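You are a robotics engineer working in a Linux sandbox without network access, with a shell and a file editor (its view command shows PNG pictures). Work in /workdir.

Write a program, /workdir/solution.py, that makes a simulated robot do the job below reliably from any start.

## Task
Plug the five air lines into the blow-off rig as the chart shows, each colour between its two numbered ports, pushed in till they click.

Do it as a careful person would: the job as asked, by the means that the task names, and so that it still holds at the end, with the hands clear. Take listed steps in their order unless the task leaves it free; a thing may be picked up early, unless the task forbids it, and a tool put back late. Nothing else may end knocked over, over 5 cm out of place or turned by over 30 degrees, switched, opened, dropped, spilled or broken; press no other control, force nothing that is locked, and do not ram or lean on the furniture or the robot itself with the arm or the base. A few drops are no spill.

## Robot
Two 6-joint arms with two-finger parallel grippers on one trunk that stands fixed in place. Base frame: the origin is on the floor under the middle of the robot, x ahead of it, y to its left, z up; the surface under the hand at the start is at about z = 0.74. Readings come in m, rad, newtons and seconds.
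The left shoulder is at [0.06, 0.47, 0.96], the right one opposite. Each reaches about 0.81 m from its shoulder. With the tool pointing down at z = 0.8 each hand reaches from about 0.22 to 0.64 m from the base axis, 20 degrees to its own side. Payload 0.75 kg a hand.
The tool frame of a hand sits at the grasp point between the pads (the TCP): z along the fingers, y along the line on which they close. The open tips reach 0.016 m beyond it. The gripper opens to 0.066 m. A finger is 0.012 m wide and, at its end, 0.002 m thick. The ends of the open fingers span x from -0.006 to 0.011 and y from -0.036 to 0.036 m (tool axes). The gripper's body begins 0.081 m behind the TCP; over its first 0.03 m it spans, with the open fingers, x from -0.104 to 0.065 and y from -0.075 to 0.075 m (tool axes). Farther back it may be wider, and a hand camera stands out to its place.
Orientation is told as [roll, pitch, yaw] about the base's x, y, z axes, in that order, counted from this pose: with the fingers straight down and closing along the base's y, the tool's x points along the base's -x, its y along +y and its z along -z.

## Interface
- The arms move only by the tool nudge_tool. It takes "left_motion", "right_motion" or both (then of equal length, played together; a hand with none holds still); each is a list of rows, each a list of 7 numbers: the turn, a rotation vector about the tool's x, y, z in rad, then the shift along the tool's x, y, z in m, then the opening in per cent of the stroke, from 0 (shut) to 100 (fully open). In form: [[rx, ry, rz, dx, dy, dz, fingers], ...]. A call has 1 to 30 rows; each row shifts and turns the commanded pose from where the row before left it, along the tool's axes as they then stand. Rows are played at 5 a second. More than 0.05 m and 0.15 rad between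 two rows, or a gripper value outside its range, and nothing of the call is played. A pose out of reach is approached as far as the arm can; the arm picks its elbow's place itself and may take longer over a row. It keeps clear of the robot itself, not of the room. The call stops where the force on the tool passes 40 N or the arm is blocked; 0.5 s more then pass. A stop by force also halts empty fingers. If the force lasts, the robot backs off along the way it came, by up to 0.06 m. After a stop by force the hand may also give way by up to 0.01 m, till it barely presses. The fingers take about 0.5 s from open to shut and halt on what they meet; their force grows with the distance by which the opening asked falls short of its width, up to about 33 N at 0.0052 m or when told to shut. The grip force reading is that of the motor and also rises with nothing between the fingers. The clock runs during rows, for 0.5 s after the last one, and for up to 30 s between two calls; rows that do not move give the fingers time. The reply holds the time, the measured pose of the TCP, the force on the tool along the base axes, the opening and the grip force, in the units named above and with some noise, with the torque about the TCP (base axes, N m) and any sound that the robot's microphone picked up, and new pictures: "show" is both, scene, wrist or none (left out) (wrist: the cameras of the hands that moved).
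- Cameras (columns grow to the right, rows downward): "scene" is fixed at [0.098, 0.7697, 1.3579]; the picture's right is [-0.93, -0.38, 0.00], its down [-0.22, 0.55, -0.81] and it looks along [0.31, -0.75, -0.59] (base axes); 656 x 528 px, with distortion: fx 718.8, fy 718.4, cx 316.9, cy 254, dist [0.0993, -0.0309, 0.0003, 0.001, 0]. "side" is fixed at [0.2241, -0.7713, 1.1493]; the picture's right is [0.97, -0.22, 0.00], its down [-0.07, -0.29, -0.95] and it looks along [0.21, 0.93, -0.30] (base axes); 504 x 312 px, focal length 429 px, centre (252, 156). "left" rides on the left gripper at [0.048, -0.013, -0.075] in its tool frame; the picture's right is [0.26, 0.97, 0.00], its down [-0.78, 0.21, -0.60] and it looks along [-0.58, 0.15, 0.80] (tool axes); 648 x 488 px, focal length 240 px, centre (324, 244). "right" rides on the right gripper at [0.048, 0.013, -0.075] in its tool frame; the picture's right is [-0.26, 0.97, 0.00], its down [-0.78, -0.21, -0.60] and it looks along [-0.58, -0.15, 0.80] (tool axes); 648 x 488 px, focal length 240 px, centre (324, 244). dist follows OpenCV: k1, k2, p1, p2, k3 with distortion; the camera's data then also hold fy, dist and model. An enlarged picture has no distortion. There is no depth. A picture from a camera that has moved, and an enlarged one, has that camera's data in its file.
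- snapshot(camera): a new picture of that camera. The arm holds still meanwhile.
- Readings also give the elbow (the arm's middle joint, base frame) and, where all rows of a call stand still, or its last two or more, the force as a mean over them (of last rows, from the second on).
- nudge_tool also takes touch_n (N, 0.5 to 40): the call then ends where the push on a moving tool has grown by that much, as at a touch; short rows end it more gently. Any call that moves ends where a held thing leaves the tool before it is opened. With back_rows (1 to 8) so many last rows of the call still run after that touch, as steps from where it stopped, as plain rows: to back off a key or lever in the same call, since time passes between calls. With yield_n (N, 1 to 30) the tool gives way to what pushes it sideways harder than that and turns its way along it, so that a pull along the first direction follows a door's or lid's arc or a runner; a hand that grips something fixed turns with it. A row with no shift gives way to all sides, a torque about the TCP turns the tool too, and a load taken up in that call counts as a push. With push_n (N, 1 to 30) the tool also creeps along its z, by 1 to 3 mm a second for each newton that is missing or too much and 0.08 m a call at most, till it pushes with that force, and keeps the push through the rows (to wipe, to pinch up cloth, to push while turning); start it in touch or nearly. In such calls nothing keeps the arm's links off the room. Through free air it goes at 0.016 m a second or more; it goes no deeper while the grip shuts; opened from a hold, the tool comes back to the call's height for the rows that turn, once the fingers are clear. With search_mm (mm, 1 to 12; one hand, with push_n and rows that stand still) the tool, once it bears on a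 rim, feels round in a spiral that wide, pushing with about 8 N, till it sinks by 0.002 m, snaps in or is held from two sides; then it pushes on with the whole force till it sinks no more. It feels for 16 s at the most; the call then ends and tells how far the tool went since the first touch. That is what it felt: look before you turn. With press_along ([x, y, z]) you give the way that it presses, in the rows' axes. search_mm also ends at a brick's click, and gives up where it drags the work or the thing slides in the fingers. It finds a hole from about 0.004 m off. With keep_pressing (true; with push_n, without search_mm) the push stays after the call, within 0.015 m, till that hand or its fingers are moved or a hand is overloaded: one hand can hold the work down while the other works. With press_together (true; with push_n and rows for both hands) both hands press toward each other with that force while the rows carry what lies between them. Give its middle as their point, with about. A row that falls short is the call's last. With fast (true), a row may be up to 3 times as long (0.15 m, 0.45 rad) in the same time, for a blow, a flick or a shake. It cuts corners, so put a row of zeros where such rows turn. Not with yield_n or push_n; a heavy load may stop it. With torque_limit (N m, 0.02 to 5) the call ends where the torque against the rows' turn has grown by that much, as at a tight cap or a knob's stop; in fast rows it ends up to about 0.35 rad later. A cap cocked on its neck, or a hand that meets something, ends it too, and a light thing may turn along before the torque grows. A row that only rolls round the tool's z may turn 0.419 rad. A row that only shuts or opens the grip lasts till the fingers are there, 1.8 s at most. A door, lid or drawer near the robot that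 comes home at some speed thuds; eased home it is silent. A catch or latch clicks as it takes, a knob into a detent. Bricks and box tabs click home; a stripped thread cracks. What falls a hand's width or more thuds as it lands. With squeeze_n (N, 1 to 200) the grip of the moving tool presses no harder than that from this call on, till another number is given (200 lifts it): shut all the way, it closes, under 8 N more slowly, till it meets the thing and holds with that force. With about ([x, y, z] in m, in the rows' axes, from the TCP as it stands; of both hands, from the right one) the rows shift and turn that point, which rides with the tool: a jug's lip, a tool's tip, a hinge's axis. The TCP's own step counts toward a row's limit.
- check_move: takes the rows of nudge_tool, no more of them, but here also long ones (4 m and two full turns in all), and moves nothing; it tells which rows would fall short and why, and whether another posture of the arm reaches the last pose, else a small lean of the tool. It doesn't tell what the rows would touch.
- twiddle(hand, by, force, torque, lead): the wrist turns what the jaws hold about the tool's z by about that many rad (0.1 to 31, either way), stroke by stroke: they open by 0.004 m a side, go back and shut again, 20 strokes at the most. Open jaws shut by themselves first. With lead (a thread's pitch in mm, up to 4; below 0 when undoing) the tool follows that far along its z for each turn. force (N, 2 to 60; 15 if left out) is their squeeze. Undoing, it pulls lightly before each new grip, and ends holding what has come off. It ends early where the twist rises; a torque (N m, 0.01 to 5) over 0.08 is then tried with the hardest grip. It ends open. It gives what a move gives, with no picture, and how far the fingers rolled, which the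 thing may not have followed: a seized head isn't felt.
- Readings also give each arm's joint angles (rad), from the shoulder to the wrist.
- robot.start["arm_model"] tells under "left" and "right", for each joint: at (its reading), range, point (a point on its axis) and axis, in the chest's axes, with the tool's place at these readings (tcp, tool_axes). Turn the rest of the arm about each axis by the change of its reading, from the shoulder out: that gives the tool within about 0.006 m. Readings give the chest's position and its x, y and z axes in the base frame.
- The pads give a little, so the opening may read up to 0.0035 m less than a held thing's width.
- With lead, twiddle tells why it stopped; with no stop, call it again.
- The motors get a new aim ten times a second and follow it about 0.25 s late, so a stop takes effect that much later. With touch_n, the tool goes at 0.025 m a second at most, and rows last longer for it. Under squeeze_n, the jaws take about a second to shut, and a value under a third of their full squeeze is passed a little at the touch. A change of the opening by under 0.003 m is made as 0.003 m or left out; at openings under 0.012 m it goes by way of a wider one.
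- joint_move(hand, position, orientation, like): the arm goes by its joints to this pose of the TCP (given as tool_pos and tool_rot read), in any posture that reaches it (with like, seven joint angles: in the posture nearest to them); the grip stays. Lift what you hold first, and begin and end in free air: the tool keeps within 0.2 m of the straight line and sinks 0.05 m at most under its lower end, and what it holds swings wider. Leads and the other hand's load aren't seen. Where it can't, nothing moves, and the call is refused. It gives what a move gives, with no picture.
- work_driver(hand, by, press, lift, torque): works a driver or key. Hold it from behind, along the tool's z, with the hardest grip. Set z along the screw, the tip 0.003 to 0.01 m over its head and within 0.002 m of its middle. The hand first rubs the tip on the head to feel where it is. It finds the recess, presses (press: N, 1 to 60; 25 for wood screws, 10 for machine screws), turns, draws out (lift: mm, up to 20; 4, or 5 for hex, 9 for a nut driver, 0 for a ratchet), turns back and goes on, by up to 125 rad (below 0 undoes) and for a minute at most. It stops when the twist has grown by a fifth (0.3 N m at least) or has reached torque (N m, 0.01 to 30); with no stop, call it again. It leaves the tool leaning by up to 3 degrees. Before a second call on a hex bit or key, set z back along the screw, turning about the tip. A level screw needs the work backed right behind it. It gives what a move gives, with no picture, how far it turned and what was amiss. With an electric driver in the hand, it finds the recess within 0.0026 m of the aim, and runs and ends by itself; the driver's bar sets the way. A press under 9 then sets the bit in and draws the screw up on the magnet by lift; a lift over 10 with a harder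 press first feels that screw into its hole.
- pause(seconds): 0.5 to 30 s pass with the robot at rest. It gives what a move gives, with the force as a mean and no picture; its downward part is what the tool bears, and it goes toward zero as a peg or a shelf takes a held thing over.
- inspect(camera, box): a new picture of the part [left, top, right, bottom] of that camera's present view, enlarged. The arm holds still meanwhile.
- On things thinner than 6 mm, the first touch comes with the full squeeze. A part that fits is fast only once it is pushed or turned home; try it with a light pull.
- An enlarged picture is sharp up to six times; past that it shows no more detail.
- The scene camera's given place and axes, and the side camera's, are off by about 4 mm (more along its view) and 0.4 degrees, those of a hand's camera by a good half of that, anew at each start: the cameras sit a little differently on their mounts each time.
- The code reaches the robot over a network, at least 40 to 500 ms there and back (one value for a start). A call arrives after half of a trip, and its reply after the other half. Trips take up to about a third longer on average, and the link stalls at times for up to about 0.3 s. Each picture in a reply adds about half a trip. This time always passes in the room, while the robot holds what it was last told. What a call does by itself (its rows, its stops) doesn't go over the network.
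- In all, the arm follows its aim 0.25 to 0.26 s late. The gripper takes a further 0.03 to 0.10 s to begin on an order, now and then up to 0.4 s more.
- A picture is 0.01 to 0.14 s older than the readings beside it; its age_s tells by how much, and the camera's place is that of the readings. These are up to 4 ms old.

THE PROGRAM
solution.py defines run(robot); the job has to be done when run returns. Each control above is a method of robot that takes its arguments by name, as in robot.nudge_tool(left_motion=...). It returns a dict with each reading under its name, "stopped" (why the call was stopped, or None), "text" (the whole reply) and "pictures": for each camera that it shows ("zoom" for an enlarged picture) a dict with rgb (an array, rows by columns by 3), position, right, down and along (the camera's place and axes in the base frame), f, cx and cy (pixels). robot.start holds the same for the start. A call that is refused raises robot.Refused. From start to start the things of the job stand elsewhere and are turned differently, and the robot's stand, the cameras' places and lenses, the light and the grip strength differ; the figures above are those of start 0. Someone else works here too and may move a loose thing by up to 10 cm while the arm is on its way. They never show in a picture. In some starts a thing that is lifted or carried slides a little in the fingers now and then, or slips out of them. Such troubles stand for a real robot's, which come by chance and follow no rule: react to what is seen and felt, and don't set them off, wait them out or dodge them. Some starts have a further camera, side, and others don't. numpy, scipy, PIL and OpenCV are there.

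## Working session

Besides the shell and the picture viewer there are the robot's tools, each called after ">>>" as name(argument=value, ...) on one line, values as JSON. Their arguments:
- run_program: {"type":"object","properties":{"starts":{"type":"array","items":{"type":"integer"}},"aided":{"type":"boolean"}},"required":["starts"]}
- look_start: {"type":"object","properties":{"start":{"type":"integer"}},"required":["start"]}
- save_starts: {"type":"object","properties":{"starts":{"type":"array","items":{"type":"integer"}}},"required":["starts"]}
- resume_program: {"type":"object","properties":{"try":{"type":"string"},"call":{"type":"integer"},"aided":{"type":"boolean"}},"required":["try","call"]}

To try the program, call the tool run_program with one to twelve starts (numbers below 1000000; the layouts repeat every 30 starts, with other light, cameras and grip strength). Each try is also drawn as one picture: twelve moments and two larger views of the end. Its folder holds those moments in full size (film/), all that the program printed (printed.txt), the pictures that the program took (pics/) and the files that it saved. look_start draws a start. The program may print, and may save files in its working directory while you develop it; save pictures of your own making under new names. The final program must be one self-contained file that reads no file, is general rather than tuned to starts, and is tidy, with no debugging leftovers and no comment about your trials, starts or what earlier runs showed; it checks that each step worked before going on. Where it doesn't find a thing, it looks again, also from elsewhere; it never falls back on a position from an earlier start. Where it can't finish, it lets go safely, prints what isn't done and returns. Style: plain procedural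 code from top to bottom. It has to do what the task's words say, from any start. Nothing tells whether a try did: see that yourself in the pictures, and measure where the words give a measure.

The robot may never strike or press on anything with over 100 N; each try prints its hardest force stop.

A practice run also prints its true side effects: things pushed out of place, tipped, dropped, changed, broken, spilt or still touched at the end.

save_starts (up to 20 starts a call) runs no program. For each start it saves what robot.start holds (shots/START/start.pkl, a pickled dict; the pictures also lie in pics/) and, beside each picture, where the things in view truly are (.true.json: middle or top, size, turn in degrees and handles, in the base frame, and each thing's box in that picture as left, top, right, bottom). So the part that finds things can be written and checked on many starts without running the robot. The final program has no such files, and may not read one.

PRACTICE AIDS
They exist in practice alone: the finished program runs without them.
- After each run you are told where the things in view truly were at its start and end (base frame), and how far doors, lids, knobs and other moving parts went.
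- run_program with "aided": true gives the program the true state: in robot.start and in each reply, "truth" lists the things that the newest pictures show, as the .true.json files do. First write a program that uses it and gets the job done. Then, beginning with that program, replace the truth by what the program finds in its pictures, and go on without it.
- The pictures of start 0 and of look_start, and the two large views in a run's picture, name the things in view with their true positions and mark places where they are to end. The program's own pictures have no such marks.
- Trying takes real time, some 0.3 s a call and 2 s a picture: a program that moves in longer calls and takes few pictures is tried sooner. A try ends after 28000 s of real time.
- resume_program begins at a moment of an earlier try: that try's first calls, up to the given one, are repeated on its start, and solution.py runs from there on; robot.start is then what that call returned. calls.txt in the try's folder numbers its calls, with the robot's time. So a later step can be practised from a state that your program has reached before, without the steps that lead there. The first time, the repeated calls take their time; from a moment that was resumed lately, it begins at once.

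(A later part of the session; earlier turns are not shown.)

View /workdir/v/a.png

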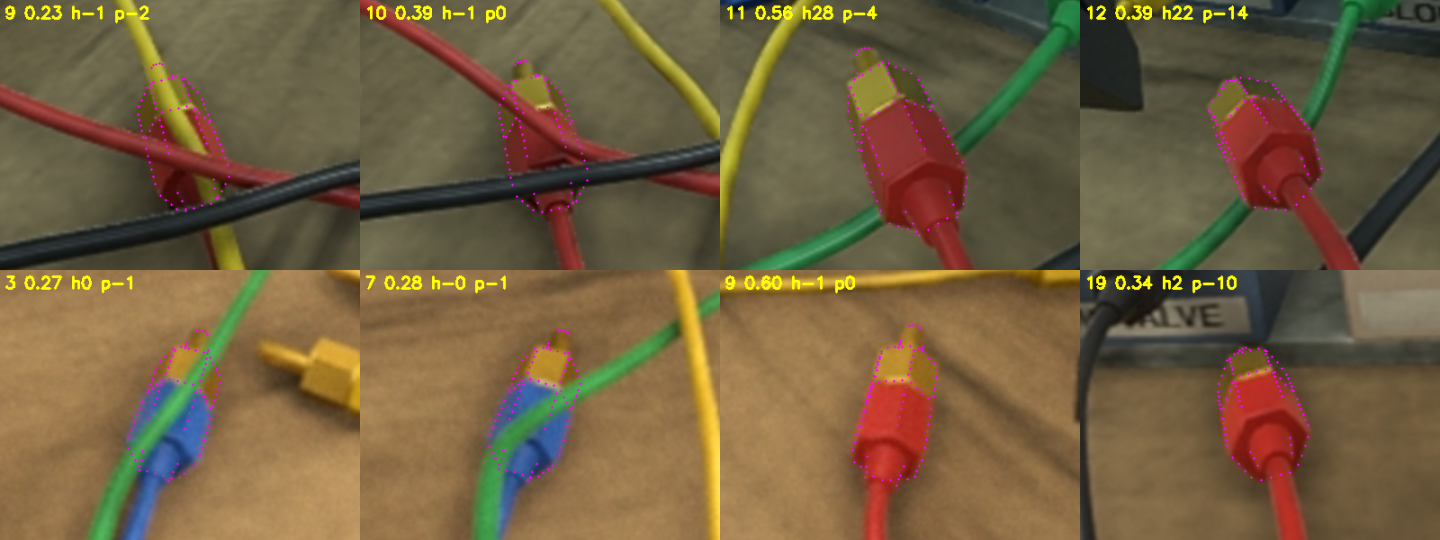

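```bash
cd /workdir && ls && wc -l src/*.py && cat build.sh && cat src/a_geom.py src/b_arm.py
```

```text
base.py
build.sh
cal.pkl
det.pkl
dev.py
exp1.py
exp2.py
exp3.py
exp4.py
exp5.py
exp6.py
exp_common.py
expush.py
fixed.pkl
flip.py
held.pkl
layouts.pkl
lib.py
mont.py
par.pkl
pics
plug.py
pushes.py
rig.py
runs
shots
solution.py
src
src_bak1
src_bak2
start0
summ.py
t1.py
t10.py
t11.py
t12.py
t13.py
t14.py
t15.py
t16.py
t17.py
t18.py
t19.py
t2.py
t20.py
t21.py
t22.py
t23.py
t24.py
t25.py
t26.py
t27.py
t28.py
t29.py
t3.py
t30.py
t31.py
t32.py
t33.py
t34.py
t35.py
t36.py
t4.py
t5.py
t6.py
t7.py
t8.py
t9.py
v
views.pkl
  100 src/a_geom.py
  196 src/b_arm.py
   94 src/c_fit.py
  118 src/d_rig.py
   70 src/e_plug.py
  219 src/f_find.py
  265 src/g_reach.py
  295 src/h_hand.py
   68 src/m_main.py
   41 src/trace.py
 1466 total
#!/bin/bash
# build.sh tail-file : development build with tracing
cd /workdir; cat src/[a-p]_*.py "$@" src/trace.py > solution.py; python3 -c "import solution"
"""Plug the five air lines into the blow-off rig.

All places are in the rig's frame: the origin is on the line through the ports, x runs into the
ports, y to the left and z up. The arms' readings are off by millimetres and degrees, so each
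hand camera keeps measuring where it truly is against the rig's face.
"""
import functools
import itertools

import cv2
import numpy as np
from scipy.spatial import cKDTree
from scipy.spatial.transform import Rotation

# The chart: which two ports each colour joins.
CHART = {"green": (2, 6), "blue": (1, 3), "yellow": (5, 9), "red": (4, 8), "black": (7, 10)}
COLOUR = {port: colour for colour, ports in CHART.items() for port in ports}
MATE = {port: sum(CHART[colour]) - port for port, colour in COLOUR.items()}

# The rig's face (m).
PORT_Y = dict(enumerate((0.272, 0.232, 0.172, 0.132, 0.092,
                         0.032, -0.008, -0.070, -0.128, -0.272), 1))
NAME_PLATES = ((1, 2, 0.0365), (3, 5, 0.0561), (6, 7, 0.0361), (8, 9, 0.047), (10, 10, 0.0181))
BENCH = -0.0393
BENCH_IN_BASE = 0.74

# The cells of the map of the bench before the rig (m).
MAP_CELL = 0.002
MAP_X, MAP_Y = np.arange(-0.3, 0.02, MAP_CELL), np.arange(-0.46, 0.46, MAP_CELL)

# A plug, along its axis from the joint between the coloured and the brass hexagon (m).
PLUG_TIP, PLUG_FRONT, PLUG_BACK, PLUG_BOOT = 0.0258, 0.0116, -0.0155, -0.0225
PLUG_CORNER, PLUG_FLAT, NIPPLE = 0.00808, 0.007, 0.0029
# How deep the tip is when it meets the port's catch and once it has clicked, and where along a
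# plug the fingers' heel goes (m).
CATCH_DEPTH, HOME_DEPTH, GRIP_AT = 0.008, 0.014, -0.0065
# The leans of the fingers with which a plug goes into a port, and how far askew they may take it
# (degrees).
TILTS, SKEWS = (15, 20, 25, 30), (0, -11, 11, -22, 22)

# The hand: the rear and front corners of a fingertip in the tool's frame (m), and the openings
# that just take a plug and just take its boot (per cent).
FINGER_HEEL, FINGER_TOE = np.array([0.008, 0.0, 0.016]), np.array([-0.003, 0.0, 0.016])
AJAR, ASTRIDE = 33, 14
JOINTS = [0, 1, 3, 4, 5, 6]
EASY_JOINTS = np.array([0.7, 0.6, 1.4, 0.0, 1.0, 0.7])
# How far a joint's aim leads it while it turns up or down (rad).
LEAD_UP = np.array([0.003, 0.007, 0.009, 0.004, 0.001, 0.004])
LEAD_DOWN = np.array([-0.003, -0.026, -0.005, -0.004, -0.005, -0.004])
# The joints' stiffness (N m per rad).
STIFFNESS = np.array([150.0, 215.0, 470.0, 56.0, 130.0, 30.0])
FINGERS_DOWN = np.diag([-1.0, 1.0, -1.0])
X, Y, Z = np.eye(3)


class Trouble(Exception):
    """A step did not work."""


# ---------------------------------------------------------------- poses

def pose(position=(0, 0, 0), turn=np.eye(3)):
    matrix = np.eye(4)
    matrix[:3, :3], matrix[:3, 3] = turn, position
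    return matrix


def euler(axes, angles):
    return Rotation.from_euler(axes, angles, degrees=True).as_matrix()


def inverse(a):
    return pose(-a[:3, :3].T @ a[:3, 3], a[:3, :3].T)


def placed(a, points):
    return np.asarray(points) @ a[:3, :3].T + a[:3, 3]


def shifted(a, shift):
    return pose(a[:3, 3] + shift, a[:3, :3])


def moved(a, change):
    """The pose after a shift and a turn about its own origin, both along the outer axes."""
    return pose(a[:3, 3] + change[:3], cv2.Rodrigues(np.array(change[3:], float))[0] @ a[:3, :3])


def change_to(a, b):
    return np.r_[b[:3, 3] - a[:3, 3], Rotation.from_matrix(b[:3, :3] @ a[:3, :3].T).as_rotvec()]


def hand_pose(position, tilt, yaw=0.0, roll=0.0):
    """Fingers leaning forward by tilt, rolled about the forward line, then turned (degrees)."""
    return pose(position, euler("yxz", [-tilt, roll, yaw]) @ FINGERS_DOWN)


def unit(vectors):
    return vectors / (np.linalg.norm(vectors, axis=-1, keepdims=True) + 1e-12)


# ---------------------------------------------------------------- the arms

def read_pose(reply, hand):
    turn = Rotation.from_euler("xyz", reply[hand + "_tool_rot"]).as_matrix()
    return pose(reply[hand + "_tool_pos"], turn @ FINGERS_DOWN)


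def camera_pose(picture):
    axes = np.array([picture["right"], picture["down"], picture["along"]]).T
    return pose(picture["position"], Rotation.from_matrix(axes).as_matrix())


def new_arm(start, hand):
    """All that is kept about one arm. Its errors are a shift of its base, five terms for each
    joint (see joint_terms) and the camera's seat."""
    model, chest = start["arm_model"][hand], np.array(start["chest position"])
    spread = np.r_[[0.008] * 3, 0.02, 0.015, 0.015, 0.035, 0.03, 0.035, [0.012] * 6,
                   [0.003] * 12, [0.001, 0.001, 0.001, 0.003, 0.003, 0.003],
                   [0.002] * 3, [0.005] * 3]
    at = np.array(model["at"])[JOINTS]
    return {"hand": hand, "side": 1 if hand == "left" else -1, "at": at,
            "range": np.array(model["range"])[JOINTS],
            "points": np.array(model["point"])[JOINTS] + chest,
            "axes": unit(np.array(model["axis"])[JOINTS]),
            "tool": pose(model["tcp"] + chest,
                         Rotation.from_matrix(np.array(model["tool_axes"]).T).as_matrix()),
            "seat": inverse(read_pose(start, hand)) @ camera_pose(start["pictures"][hand]),
            "errors": np.zeros(len(spread)), "doubt": np.diag(spread ** 2), "play": spread[27:33],
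            "base": np.eye(4), "joints": at, "aim": at, "measured_at": at,
            "lens": start["pictures"][hand], "grip": 100.0, "reply": start}


def forward(arm, joints):
    """The tool's pose in the base frame, and how it changes with each joint."""
    turns = Rotation.from_rotvec(arm["axes"] * (joints - arm["at"])[:, None]).as_matrix()
    link, points, axes = np.eye(4), [], []
    for turn, point, axis in zip(turns, arm["points"], arm["axes"]):
        points.append(placed(link, point))
        axes.append(link[:3, :3] @ axis)
        link = link @ pose(point - turn @ point, turn)
    tool = link @ arm["tool"]
    return tool, np.r_[np.cross(axes, tool[:3, 3] - np.array(points)).T, np.array(axes).T]


def backward(arm, tool, joints):
    """The joints near the given ones that put the tool at a pose in the base frame, or None."""
    for _ in range(40):
        now, rates = forward(arm, joints)
        miss = change_to(now, tool)
        if np.abs(miss).max() < 2e-6:
            return joints
        step = np.linalg.solve(rates.T @ rates + 1e-6 * np.eye(6), rates.T @ miss)
        joints = np.clip(joints + step * min(1, 0.3 / np.abs(step).max()), *arm["range"].T)
    return None


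def joint_terms(arm, joints):
    """Each joint's error is an offset, a slope, a ripple and the play in its gears."""
    angle = joints - arm["at"]
    return np.hstack([np.diag(term) for term in
                      (np.ones(6), angle, np.sin(3 * angle), np.cos(3 * angle), np.ones(6))])


def true_tool(arm, joints=None):
    joints = arm["joints"] if joints is None else joints
    tool = forward(arm, joints + joint_terms(arm, joints) @ arm["errors"][3:33])[0]
    return shifted(arm["base"] @ tool, arm["errors"][:3])


def true_seat(arm):
    return moved(arm["seat"], arm["errors"][33:])


def joints_for(arm, tool, near=None):
    """The readings at which the tool truly has this pose, or None if it is out of reach."""
    near = arm["joints"] if near is None else near
    target = inverse(arm["base"]) @ shifted(tool, -arm["errors"][:3])
    true = backward(arm, target, near)
    if true is None:
        return None
    joints = true - joint_terms(arm, true) @ arm["errors"][3:33]
    return true - joint_terms(arm, joints) @ arm["errors"][3:33]


def expected_camera(arm):
    """Where the hand camera should be, and how that depends on the arm's errors."""
    joints = arm["joints"]
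    kept = np.exp(-np.abs(joints - arm["measured_at"]) / 0.2)
    fading = np.r_[np.ones(27), kept, np.ones(6)]
    arm["errors"] = arm["errors"] * fading
    arm["doubt"] = arm["doubt"] * np.outer(fading, fading)
    arm["doubt"][27:33, 27:33] += np.diag((1 - kept ** 2) * arm["play"] ** 2)
    arm["measured_at"] = joints
    tool = true_tool(arm)
    camera = tool @ true_seat(arm)
    rates = np.kron(np.eye(2), arm["base"][:3, :3]) @ forward(arm, joints)[1]
    rates[:3] += np.cross(rates[3:].T, camera[:3, 3] - tool[:3, 3]).T
    return camera, np.hstack([np.eye(6)[:, :3], rates @ joint_terms(arm, joints),
                              np.kron(np.eye(2), tool[:3, :3])])


def learn(arm, rates, expected_doubt, change, doubt):
    """A Kalman step on the arm's errors, after a fit has changed a pose and narrowed its doubt."""
    gain = arm["doubt"] @ rates.T @ np.linalg.inv(expected_doubt)
    arm["errors"] = arm["errors"] + gain @ change
    arm["doubt"] = arm["doubt"] - gain @ (expected_doubt - doubt) @ gain.T


def take_readings(arm, reply, loaded=False):
    hand = arm["hand"]
    read = np.array(reply[hand + "_joint angles"])[JOINTS]
    fine = backward(arm, read_pose(reply, hand), read)
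    arm["joints"] = read if fine is None or np.abs(fine - read).max() > 0.01 else fine
    arm["reply"] = reply
    if not loaded:
        arm["aim"] = np.clip(arm["aim"], arm["joints"] + LEAD_DOWN - 0.005,
                             arm["joints"] + LEAD_UP + 0.005)


def send(robot, arm, aims, grip=None, rest=1, loaded=False, **options):
    """Play aims (poses in the base frame), one row each. Tells whether all were played."""
    arm["grip"] = arm["grip"] if grip is None else float(np.clip(grip, 0, 100))
    last, rows = forward(arm, arm["aim"])[0], []
    for aim in aims:
        step = inverse(last) @ aim
        turn = Rotation.from_matrix(step[:3, :3]).as_rotvec()
        rows.append([*np.round(turn, 5).tolist(), *step[:3, 3].tolist(), arm["grip"]])
        last = aim
        joints = backward(arm, aim, arm["aim"])
        arm["aim"] = arm["aim"] if joints is None else joints
    rows += [[0, 0, 0, 0, 0, 0, arm["grip"]]] * rest
    for first in range(0, len(rows), 30):
        reply = robot.nudge_tool(**{arm["hand"] + "_motion": rows[first:first + 30]}, **options)
        if reply["stopped"]:
            break
    take_readings(arm, reply, loaded)
    if reply["stopped"] and "now the measured one" in reply["stopped"]:
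        arm["aim"] = arm["joints"]
    trace("send", arm, rows=len(rows), stopped=reply["stopped"])
    return not reply["stopped"]


def line_between(a, b, stride):
    change = change_to(a, b)
    count = max(np.linalg.norm(change[:3]) / stride, np.linalg.norm(change[3:]) / 0.1, 1)
    return [moved(a, change * part) for part in np.linspace(0, 1, int(np.ceil(count)) + 1)[1:]]


def leading(arm, joints, way):
    """The aim that leads the joints for a move of the tool (shift and turn, base frame)."""
    share = np.clip(0.5 + np.linalg.solve(forward(arm, joints)[1], way) / 0.02, 0, 1)
    return joints + LEAD_DOWN + (LEAD_UP - LEAD_DOWN) * share


def straight(arm, direction):
    return np.r_[arm["base"][:3, :3].T @ direction * 0.02, 0, 0, 0]


def travel(robot, arm, tools, grip=None, stride=0.025, onward=None):
    """Go through true poses in straight lines. The last aim leads the joints for the way that the
    hand goes next (onward) or else the way that it came."""
    joints, way = arm["joints"], [forward(arm, arm["aim"])[0]]
    for index, tool in enumerate(tools):
        before, joints = joints, joints_for(arm, tool, joints)
        if joints is None:
            raise Trouble("out of reach")
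        aim = joints
        if index == len(tools) - 1:
            came = change_to(forward(arm, before)[0], forward(arm, joints)[0])
            aim = leading(arm, joints, came if onward is None else straight(arm, onward))
        way += line_between(way[-1], forward(arm, aim)[0], stride)
    return send(robot, arm, way[1:], grip)


def slide(robot, arm, shift, stride=0.01, **options):
    """Shift the aim without turning it."""
    aim = forward(arm, arm["aim"])[0]
    end = shifted(aim, arm["base"][:3, :3].T @ shift)
    return send(robot, arm, line_between(aim, end, stride), **options)


def glide(robot, arm, point, goal, steps):
    """Bring a point of the tool to a goal in steps, each making up for what the last one missed."""
    start = placed(true_tool(arm), point)
    for part in np.linspace(0, 1, steps + 1)[1:]:
        target = start + (goal - start) * part
        if not slide(robot, arm, target - placed(true_tool(arm), point)):
            return False
    return True


def set_grip(robot, arm, grip):
    send(robot, arm, [], grip, rest=3)
    return arm["reply"][arm["hand"] + "_grip_width"]
```

```bash
cd /workdir && cat src/c_fit.py src/d_rig.py src/e_plug.py
```

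```text
# ---------------------------------------------------------------- fitting edges to pictures

def project(picture, points):
    """Pixels of points given in the camera's frame."""
    flat = points[..., :2] / np.maximum(points[..., 2:], 1e-3)
    if "dist" in picture:
        radius = np.minimum((flat ** 2).sum(-1, keepdims=True), 1)
        flat = flat * (1 + picture["dist"][0] * radius + picture["dist"][1] * radius ** 2)
    return flat * [picture["f"], picture.get("fy", picture["f"])] + [picture["cx"], picture["cy"]]


def sample(image, pixels):
    """The image's values at the pixels; nan outside of it."""
    grid = pixels.reshape(-1, pixels.shape[-2], 2).astype(np.float32)
    parts = [cv2.remap(image, grid[first:first + 30000], None, cv2.INTER_LINEAR,
                       borderMode=cv2.BORDER_CONSTANT, borderValue=(np.nan,) * 4)
             for first in range(0, len(grid), 30000)]
    return np.concatenate(parts).reshape(*pixels.shape[:-1], -1)


def channels(picture, blur=0.8):
    """Brightness, red less green, green less blue, and a mark on large dark parts (the hands)."""
    rgb = cv2.GaussianBlur(picture["rgb"].astype(np.float32), (0, 0), blur)
    size = int(picture["f"] / 240 * 4) * 2 + 1
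    dark = (cv2.GaussianBlur(rgb.max(2), (0, 0), 1.5) < 58).astype(np.uint8)
    dark = cv2.morphologyEx(dark, cv2.MORPH_OPEN, np.ones((size + 4, size + 4), np.uint8))
    dark = cv2.dilate(dark, np.ones((size, size), np.uint8))
    return np.dstack([rgb.mean(2), rgb[..., 0] - rgb[..., 1], rgb[..., 1] - rgb[..., 2],
                      dark.astype(np.float32)])


def find_edges(image, pixels, normals, rises, reach):
    """How far along its normal each edge lies, and how plainly it shows (0 to 1). rises weighs
    the channels that grow along the normal; without it, any change of colour counts."""
    steps = np.arange(-reach - 1.5, reach + 1.6, 0.5)
    values = sample(image, pixels[:, None] + normals[:, None] * steps[:, None])
    inside = np.isfinite(values).all((1, 2))
    values = np.nan_to_num(values)
    slopes, steps = values[:, 4:, :3] - values[:, :-4, :3], steps[2:-2]
    if rises is None:
        slopes = np.linalg.norm(slopes, axis=2)
    else:
        slopes = np.maximum((slopes * rises[:, None]).sum(2), 0) * (values[:, 2:-2, 3] < 0.5)
    peaks = (slopes[:, 1:-1] >= slopes[:, 2:]) & (slopes[:, 1:-1] >= slopes[:, :-2])
    merit = np.sqrt(slopes[:, 1:-1]) * peaks * np.exp(-(steps[1:-1] / reach) ** 2)
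    best, each = merit.argmax(1) + 1, np.arange(len(pixels))
    before, top, after = (slopes[each, best + side] for side in (-1, 0, 1))
    fine = 0.25 * np.clip((after - before) / np.maximum(2 * top - before - after, 1e-3), -2, 2)
    plain = np.clip((top - 3.5) / 14, 0, 1) * peaks[each, best - 1] * inside
    return steps[best] + fine, plain, inside & (values[:, len(steps) // 2 + 2, 3] < 0.5)


def fit_pose(picture, image, edges, seen, first, expected, doubt, reaches):
    """Refine a pose till a model's edges lie on the picture's.

    edges(pose) gives the model's points, a direction across or along each edge, and the rises;
    seen(pose, points) puts them in the camera's frame. Gives the pose, the doubt that is left and
    how well each edge point agrees (0 to 1, nan where it is out of sight)."""
    now, prior = first, np.linalg.inv(doubt)
    for reach in reaches:
        points, along, across, rises = edges(now)
        pixels = project(picture, seen(now, points))
        normals = unit(project(picture, seen(now, points + along * 1e-4)) - pixels) @ [[0, -1], [1, 0]]
        if rises is not None:
            inward = project(picture, seen(now, points + across * 1e-4)) - pixels
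            normals *= np.sign((inward * normals).sum(1))[:, None]
        offsets, plain, clear = find_edges(image, pixels, normals, rises, reach)
        found, scale = pixels + normals * offsets[:, None], max(0.35 * reach, 0.6)
        rates = np.stack([((project(picture, seen(moved(now, step), points)) - pixels)
                           * normals).sum(1) / 1e-5 for step in np.eye(6) * 1e-5], 1)
        for _ in range(3):
            miss = ((found - project(picture, seen(now, points))) * normals).sum(1)
            weights = plain / (1 + (miss / scale) ** 2) ** 2 / scale ** 2
            sureness = rates.T @ (rates * weights[:, None]) + prior
            pull = rates.T @ (weights * miss) + prior @ change_to(now, expected)
            now = moved(now, np.linalg.solve(sureness, pull))
    agreement = plain * np.exp(-0.5 * (miss / scale) ** 2)
    if rises is not None:
        agreement = np.where(clear, agreement, np.nan)
    return now, np.linalg.inv(sureness), agreement


def from_camera(camera, points):
    return placed(inverse(camera), points)


def spaced(a, b, count):
    return list(np.linspace(a, b, 2 * count + 1)[1::2])


def spread_of(*sizes):
    return np.diag(np.square(sizes))


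# ---------------------------------------------------------------- the rig

def rig_edges():
    """Points on the edges of the rig's face: place, direction along the edge, direction across it
    and what rises that way."""
    brighter, warmer, rows = (1, 0, 0), (0, 1, 1), []

    def frame(middle, half, top, bottom, wide, high):
        corners = [np.array([0, middle + y, z]) for y, z in
                   ((half, top), (-half, top), (-half, bottom), (half, bottom))]
        for index, (inward, count) in enumerate(((-Z, wide), (Y, high), (Z, wide), (-Y, high))):
            for point in spaced(corners[index], corners[(index + 1) % 4], count):
                rows.append((point, np.cross(inward, X), inward, brighter))

    for y in PORT_Y.values():
        for count, radius, sense in ((16, 0.008, -1), (8, 0.0043, 1)):
            for angle in (np.arange(count) + 0.5) * 2 * np.pi / count:
                out = np.array([0, np.cos(angle), np.sin(angle)])
                rows.append(([0.0004, y, 0] + out * radius, np.cross(out, X), out * sense, warmer))
        frame(y, 0.01115, 0.033, 0.0147, 4, 4)
    for first, last, half in NAME_PLATES:
        frame((PORT_Y[first] + PORT_Y[last]) / 2, half, -0.01775, -0.02835, int(half / 0.0036), 2)
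    for point in spaced([0.0017, 0.29, BENCH], [0.0017, -0.29, BENCH], 60):
        rows.append((point, Y, -Z, warmer))
    return [np.array(column, float) for column in zip(*rows)]


RIG_EDGES = rig_edges()


def contrast(picture, image, pairs, rises):
    """For each trial, how many pairs of points (camera frame) straddle an edge as they should."""
    values = sample(image, project(picture, pairs).reshape(len(pairs), -1, 2))
    values = values.reshape(len(pairs), -1, 2, 4)
    rise = ((values[:, :, 0, :3] - values[:, :, 1, :3]) * rises).sum(2)
    return np.nansum(np.clip(rise / 30, -1, 1) * (values[..., 3].sum(2) < 0.1), 1)


def straddling(step):
    points, _, across, rises = (column[::step] for column in RIG_EDGES)
    return np.stack([points + across * 0.002, points - across * 0.002], 1), rises


def search_rig(pictures):
    """The rig's pose in the base frame, roughly, from pictures of the fixed cameras."""
    pairs, rises = straddling(3)
    for middle, half in ((PORT_Y[4], 0.06), ((PORT_Y[6] + PORT_Y[7]) / 2, 0.04)):
        for side in (1, -1):
            for x in np.linspace(0.01, 0.055, 6):
                edge = np.array([x, middle + side * half, 0.038])
                pairs = np.r_[pairs, [[edge + side * 0.012 * Y, edge - side * 0.012 * Y]]]
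                rises = np.r_[rises, [[0, 1, 1]]]
    images = [channels(picture, 1.2) for picture in pictures]
    grid = np.mgrid[0.44:0.68:0.004, -0.2:0.2:0.004, 0:1].reshape(3, -1).T
    grid[:, 2] = BENCH_IN_BASE - BENCH
    trials = []
    for yaw in np.arange(-7.5, 7.6, 1.5):
        points = (pairs @ euler("z", yaw).T)[None] + grid[:, None, None]
        scores = sum(contrast(picture, image, from_camera(camera_pose(picture), points), rises)
                     for picture, image in zip(pictures, images))
        trials.append((scores.max(), yaw, scores.argmax()))
    score, yaw, index = max(trials)
    return pose(grid[index], euler("z", yaw)), score


def search_turn(picture, camera):
    """The turn of a hand camera, within some degrees, that best puts the rig where it is seen."""
    pairs, rises = straddling(2)
    pairs = from_camera(camera, pairs)
    turns = np.radians(np.mgrid[-7:7.1:0.6, -7:7.1:0.6, -6:6.1:1.5].reshape(3, -1).T)
    turns = Rotation.from_rotvec(turns).as_matrix()
    scores = contrast(picture, channels(picture, 1.5), pairs[None] @ turns[:, None], rises)
    return camera @ pose(turn=turns[scores.argmax()])


def locate_camera(arm, picture, search=False):
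    """The camera's true pose from the rig in its picture, which also teaches the arm's errors.
    Also tells whether the rig was seen."""
    expected, rates = expected_camera(arm)
    doubt = rates @ arm["doubt"] @ rates.T + spread_of(*[0.0004] * 3, *[0.0012] * 3)
    zoom = picture["f"] / 240
    reaches = np.array([8, 6, 4, 3, 2, 2] if search else [5, 3.5, 2.5, 2]) * zoom ** 0.6
    first = search_turn(picture, expected) if search else expected
    camera, left, agreement = fit_pose(picture, channels(picture), lambda _: RIG_EDGES, from_camera,
                                       first, expected, doubt, reaches)
    count, change = np.nansum(agreement), change_to(expected, camera)
    share, surprise = count / max(np.isfinite(agreement).sum(), 1), change @ np.linalg.solve(doubt, change)
    trace("rig", arm, picture, camera=camera, count=count, share=share, surprise=surprise, change=change)
    if count < (80 if search else 15) or share < 0.25 or surprise > 60:
        return expected, False
    learn(arm, rates, doubt, change, left + spread_of(*[0.0001] * 3, *[0.0005] * 3))
    return camera, True


def locate_fingers(arm, picture):
    """Learn how the camera sits on the hand from the outline of the open fingertips."""
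    rows = []
    for side, corners in ((-arm["side"], ((5.0, 43.8), (8.0, 34.8), (-2.7, 33.4), (-12.0, 36.8))),
                          (arm["side"], ((5.4, 43.9), (7.7, 34.1), (-1.4, 33.2), (-9.7, 38.8)))):
        corners = np.array([(x, side * y, 16) for x, y in corners]) / 1000
        for a, b in zip(corners, corners[1:]):
            for point in spaced(a, b, 8)[1:-1]:
                out = unit(np.cross(b - a, Z))
                rows.append((point, b - a, out * np.sign(out @ (point - corners.mean(0))), (1, 0, 0)))
    outline = [np.array(column, float) for column in zip(*rows)]
    image = channels(picture)
    image[..., 0], image[..., 3] = 60 * np.log(image[..., 0] + 10), 0
    expected, rates = true_seat(arm), np.eye(39)[33:]
    doubt = rates @ arm["doubt"] @ rates.T + spread_of(*[0.0004] * 3, *[0.001] * 3)
    seat, left, agreement = fit_pose(picture, image, lambda _: outline, from_camera,
                                     expected, expected, doubt, (12, 9, 6, 4, 3, 2))
    trace("fingers", arm, picture, change=change_to(expected, seat), share=np.nanmean(agreement))
    if np.nanmean(agreement) < 0.5:
        return False
    learn(arm, rates, doubt, change_to(expected, seat), left)
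    return True


# ---------------------------------------------------------------- one plug

def behind_hexagon(points, eye):
    """Which points of a plug its own body hides from the eye (all in the plug's frame)."""
    angles = np.radians(np.arange(30, 360, 60))
    faces = np.r_[np.c_[0 * angles, np.cos(angles), np.sin(angles)], [X, -X]]
    limits = np.r_[[PLUG_FLAT] * 6, PLUG_FRONT, -PLUG_BACK] - 0.0002
    rates = (eye - points) @ faces.T
    parts = (limits - points @ faces.T) / np.where(np.abs(rates) < 1e-9, 1e-9, rates)
    return np.where(rates < 0, parts, 0).max(1) < np.where(rates > 0, parts, 1).min(1)


def plug_edges(eye):
    """Points on the edges of a plug that show from the eye, and the direction of each edge."""
    points, along = [], []

    def edge(a, b, count):
        points.extend(np.linspace(0.85 * a + 0.15 * b, 0.15 * a + 0.85 * b, count))
        along.extend([unit(b - a)] * count)

    def corner(x, index):
        angle = index * np.pi / 3
        return np.array([x, PLUG_CORNER * np.cos(angle), PLUG_CORNER * np.sin(angle)])

    facing = [unit(corner(0, k) + corner(0, k + 1)) @ eye > 0.011 for k in range(6)]
    for k in range(6):
        if facing[k] or facing[k - 1]:
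            edge(corner(0, k), corner(PLUG_FRONT, k), 5)
            edge(corner(0, k), corner(PLUG_BACK, k), 6)
        if facing[k]:
            edge(corner(0, k), corner(0, k + 1), 4)
            edge(corner(PLUG_FRONT, k), corner(PLUG_FRONT, k + 1), 4)
        if facing[k] != (eye[0] < PLUG_BOOT):
            edge(corner(PLUG_BACK, k), corner(PLUG_BACK, k + 1), 4)
    up = unit(eye * [0, 1, 1])
    side = np.cross(X, up)
    for sense in (side, -side):
        edge(X * PLUG_FRONT + sense * NIPPLE, X * (PLUG_TIP - 0.003) + sense * NIPPLE, 9)
        edge(X * PLUG_BACK + sense * 0.0041, X * PLUG_BOOT + sense * 0.0031, 3)
    for angle in np.linspace(-0.9, 0.9, 5):
        points.append(X * PLUG_TIP + (up * np.cos(angle) + side * np.sin(angle)) * 0.002)
        along.append(side * np.cos(angle) - up * np.sin(angle))
    points, along = np.array(points), np.array(along)
    shown = ~behind_hexagon(points, eye)
    return points[shown], along[shown], None, None


def fit_plug(picture, image, camera, guess, doubt):
    """Refine a plug's pose. Gives the pose and how well it agrees (0 to 1)."""
    scale = picture["f"] / np.linalg.norm(guess[:3, 3] - camera[:3, 3]) / 1000
    reaches = np.maximum(np.array([2.5, 2, 1.5, 1, 0.7, 0.5, 0.4]) * scale, 1.5)
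    plug, _, agreement = fit_pose(
        picture, image, lambda now: plug_edges(from_camera(now, camera[:3, 3])),
        lambda now, points: placed(inverse(camera) @ now, points),
        guess, guess, doubt, reaches[:np.sum(reaches > 1.5) + 2])
    return plug, agreement.mean()


def close_look(robot, arm, points, least=150):
    """An enlarged picture from the hand camera of the part that holds these points."""
    lens = arm["lens"]
    pixels = project(lens, from_camera(true_tool(arm) @ true_seat(arm), points))
    height, width = lens["rgb"].shape[:2]
    low, high = pixels.min(0), pixels.max(0)
    size = np.array([width, height]) * min(max(*((high - low) / [width, height]), least / width), 1)
    corner = np.clip((low + high - size) / 2, 0, [width, height] - size)
    box = np.round(np.r_[corner, corner + size]).astype(int).tolist()
    return robot.inspect(camera=arm["hand"], box=box)["pictures"]["zoom"]
```

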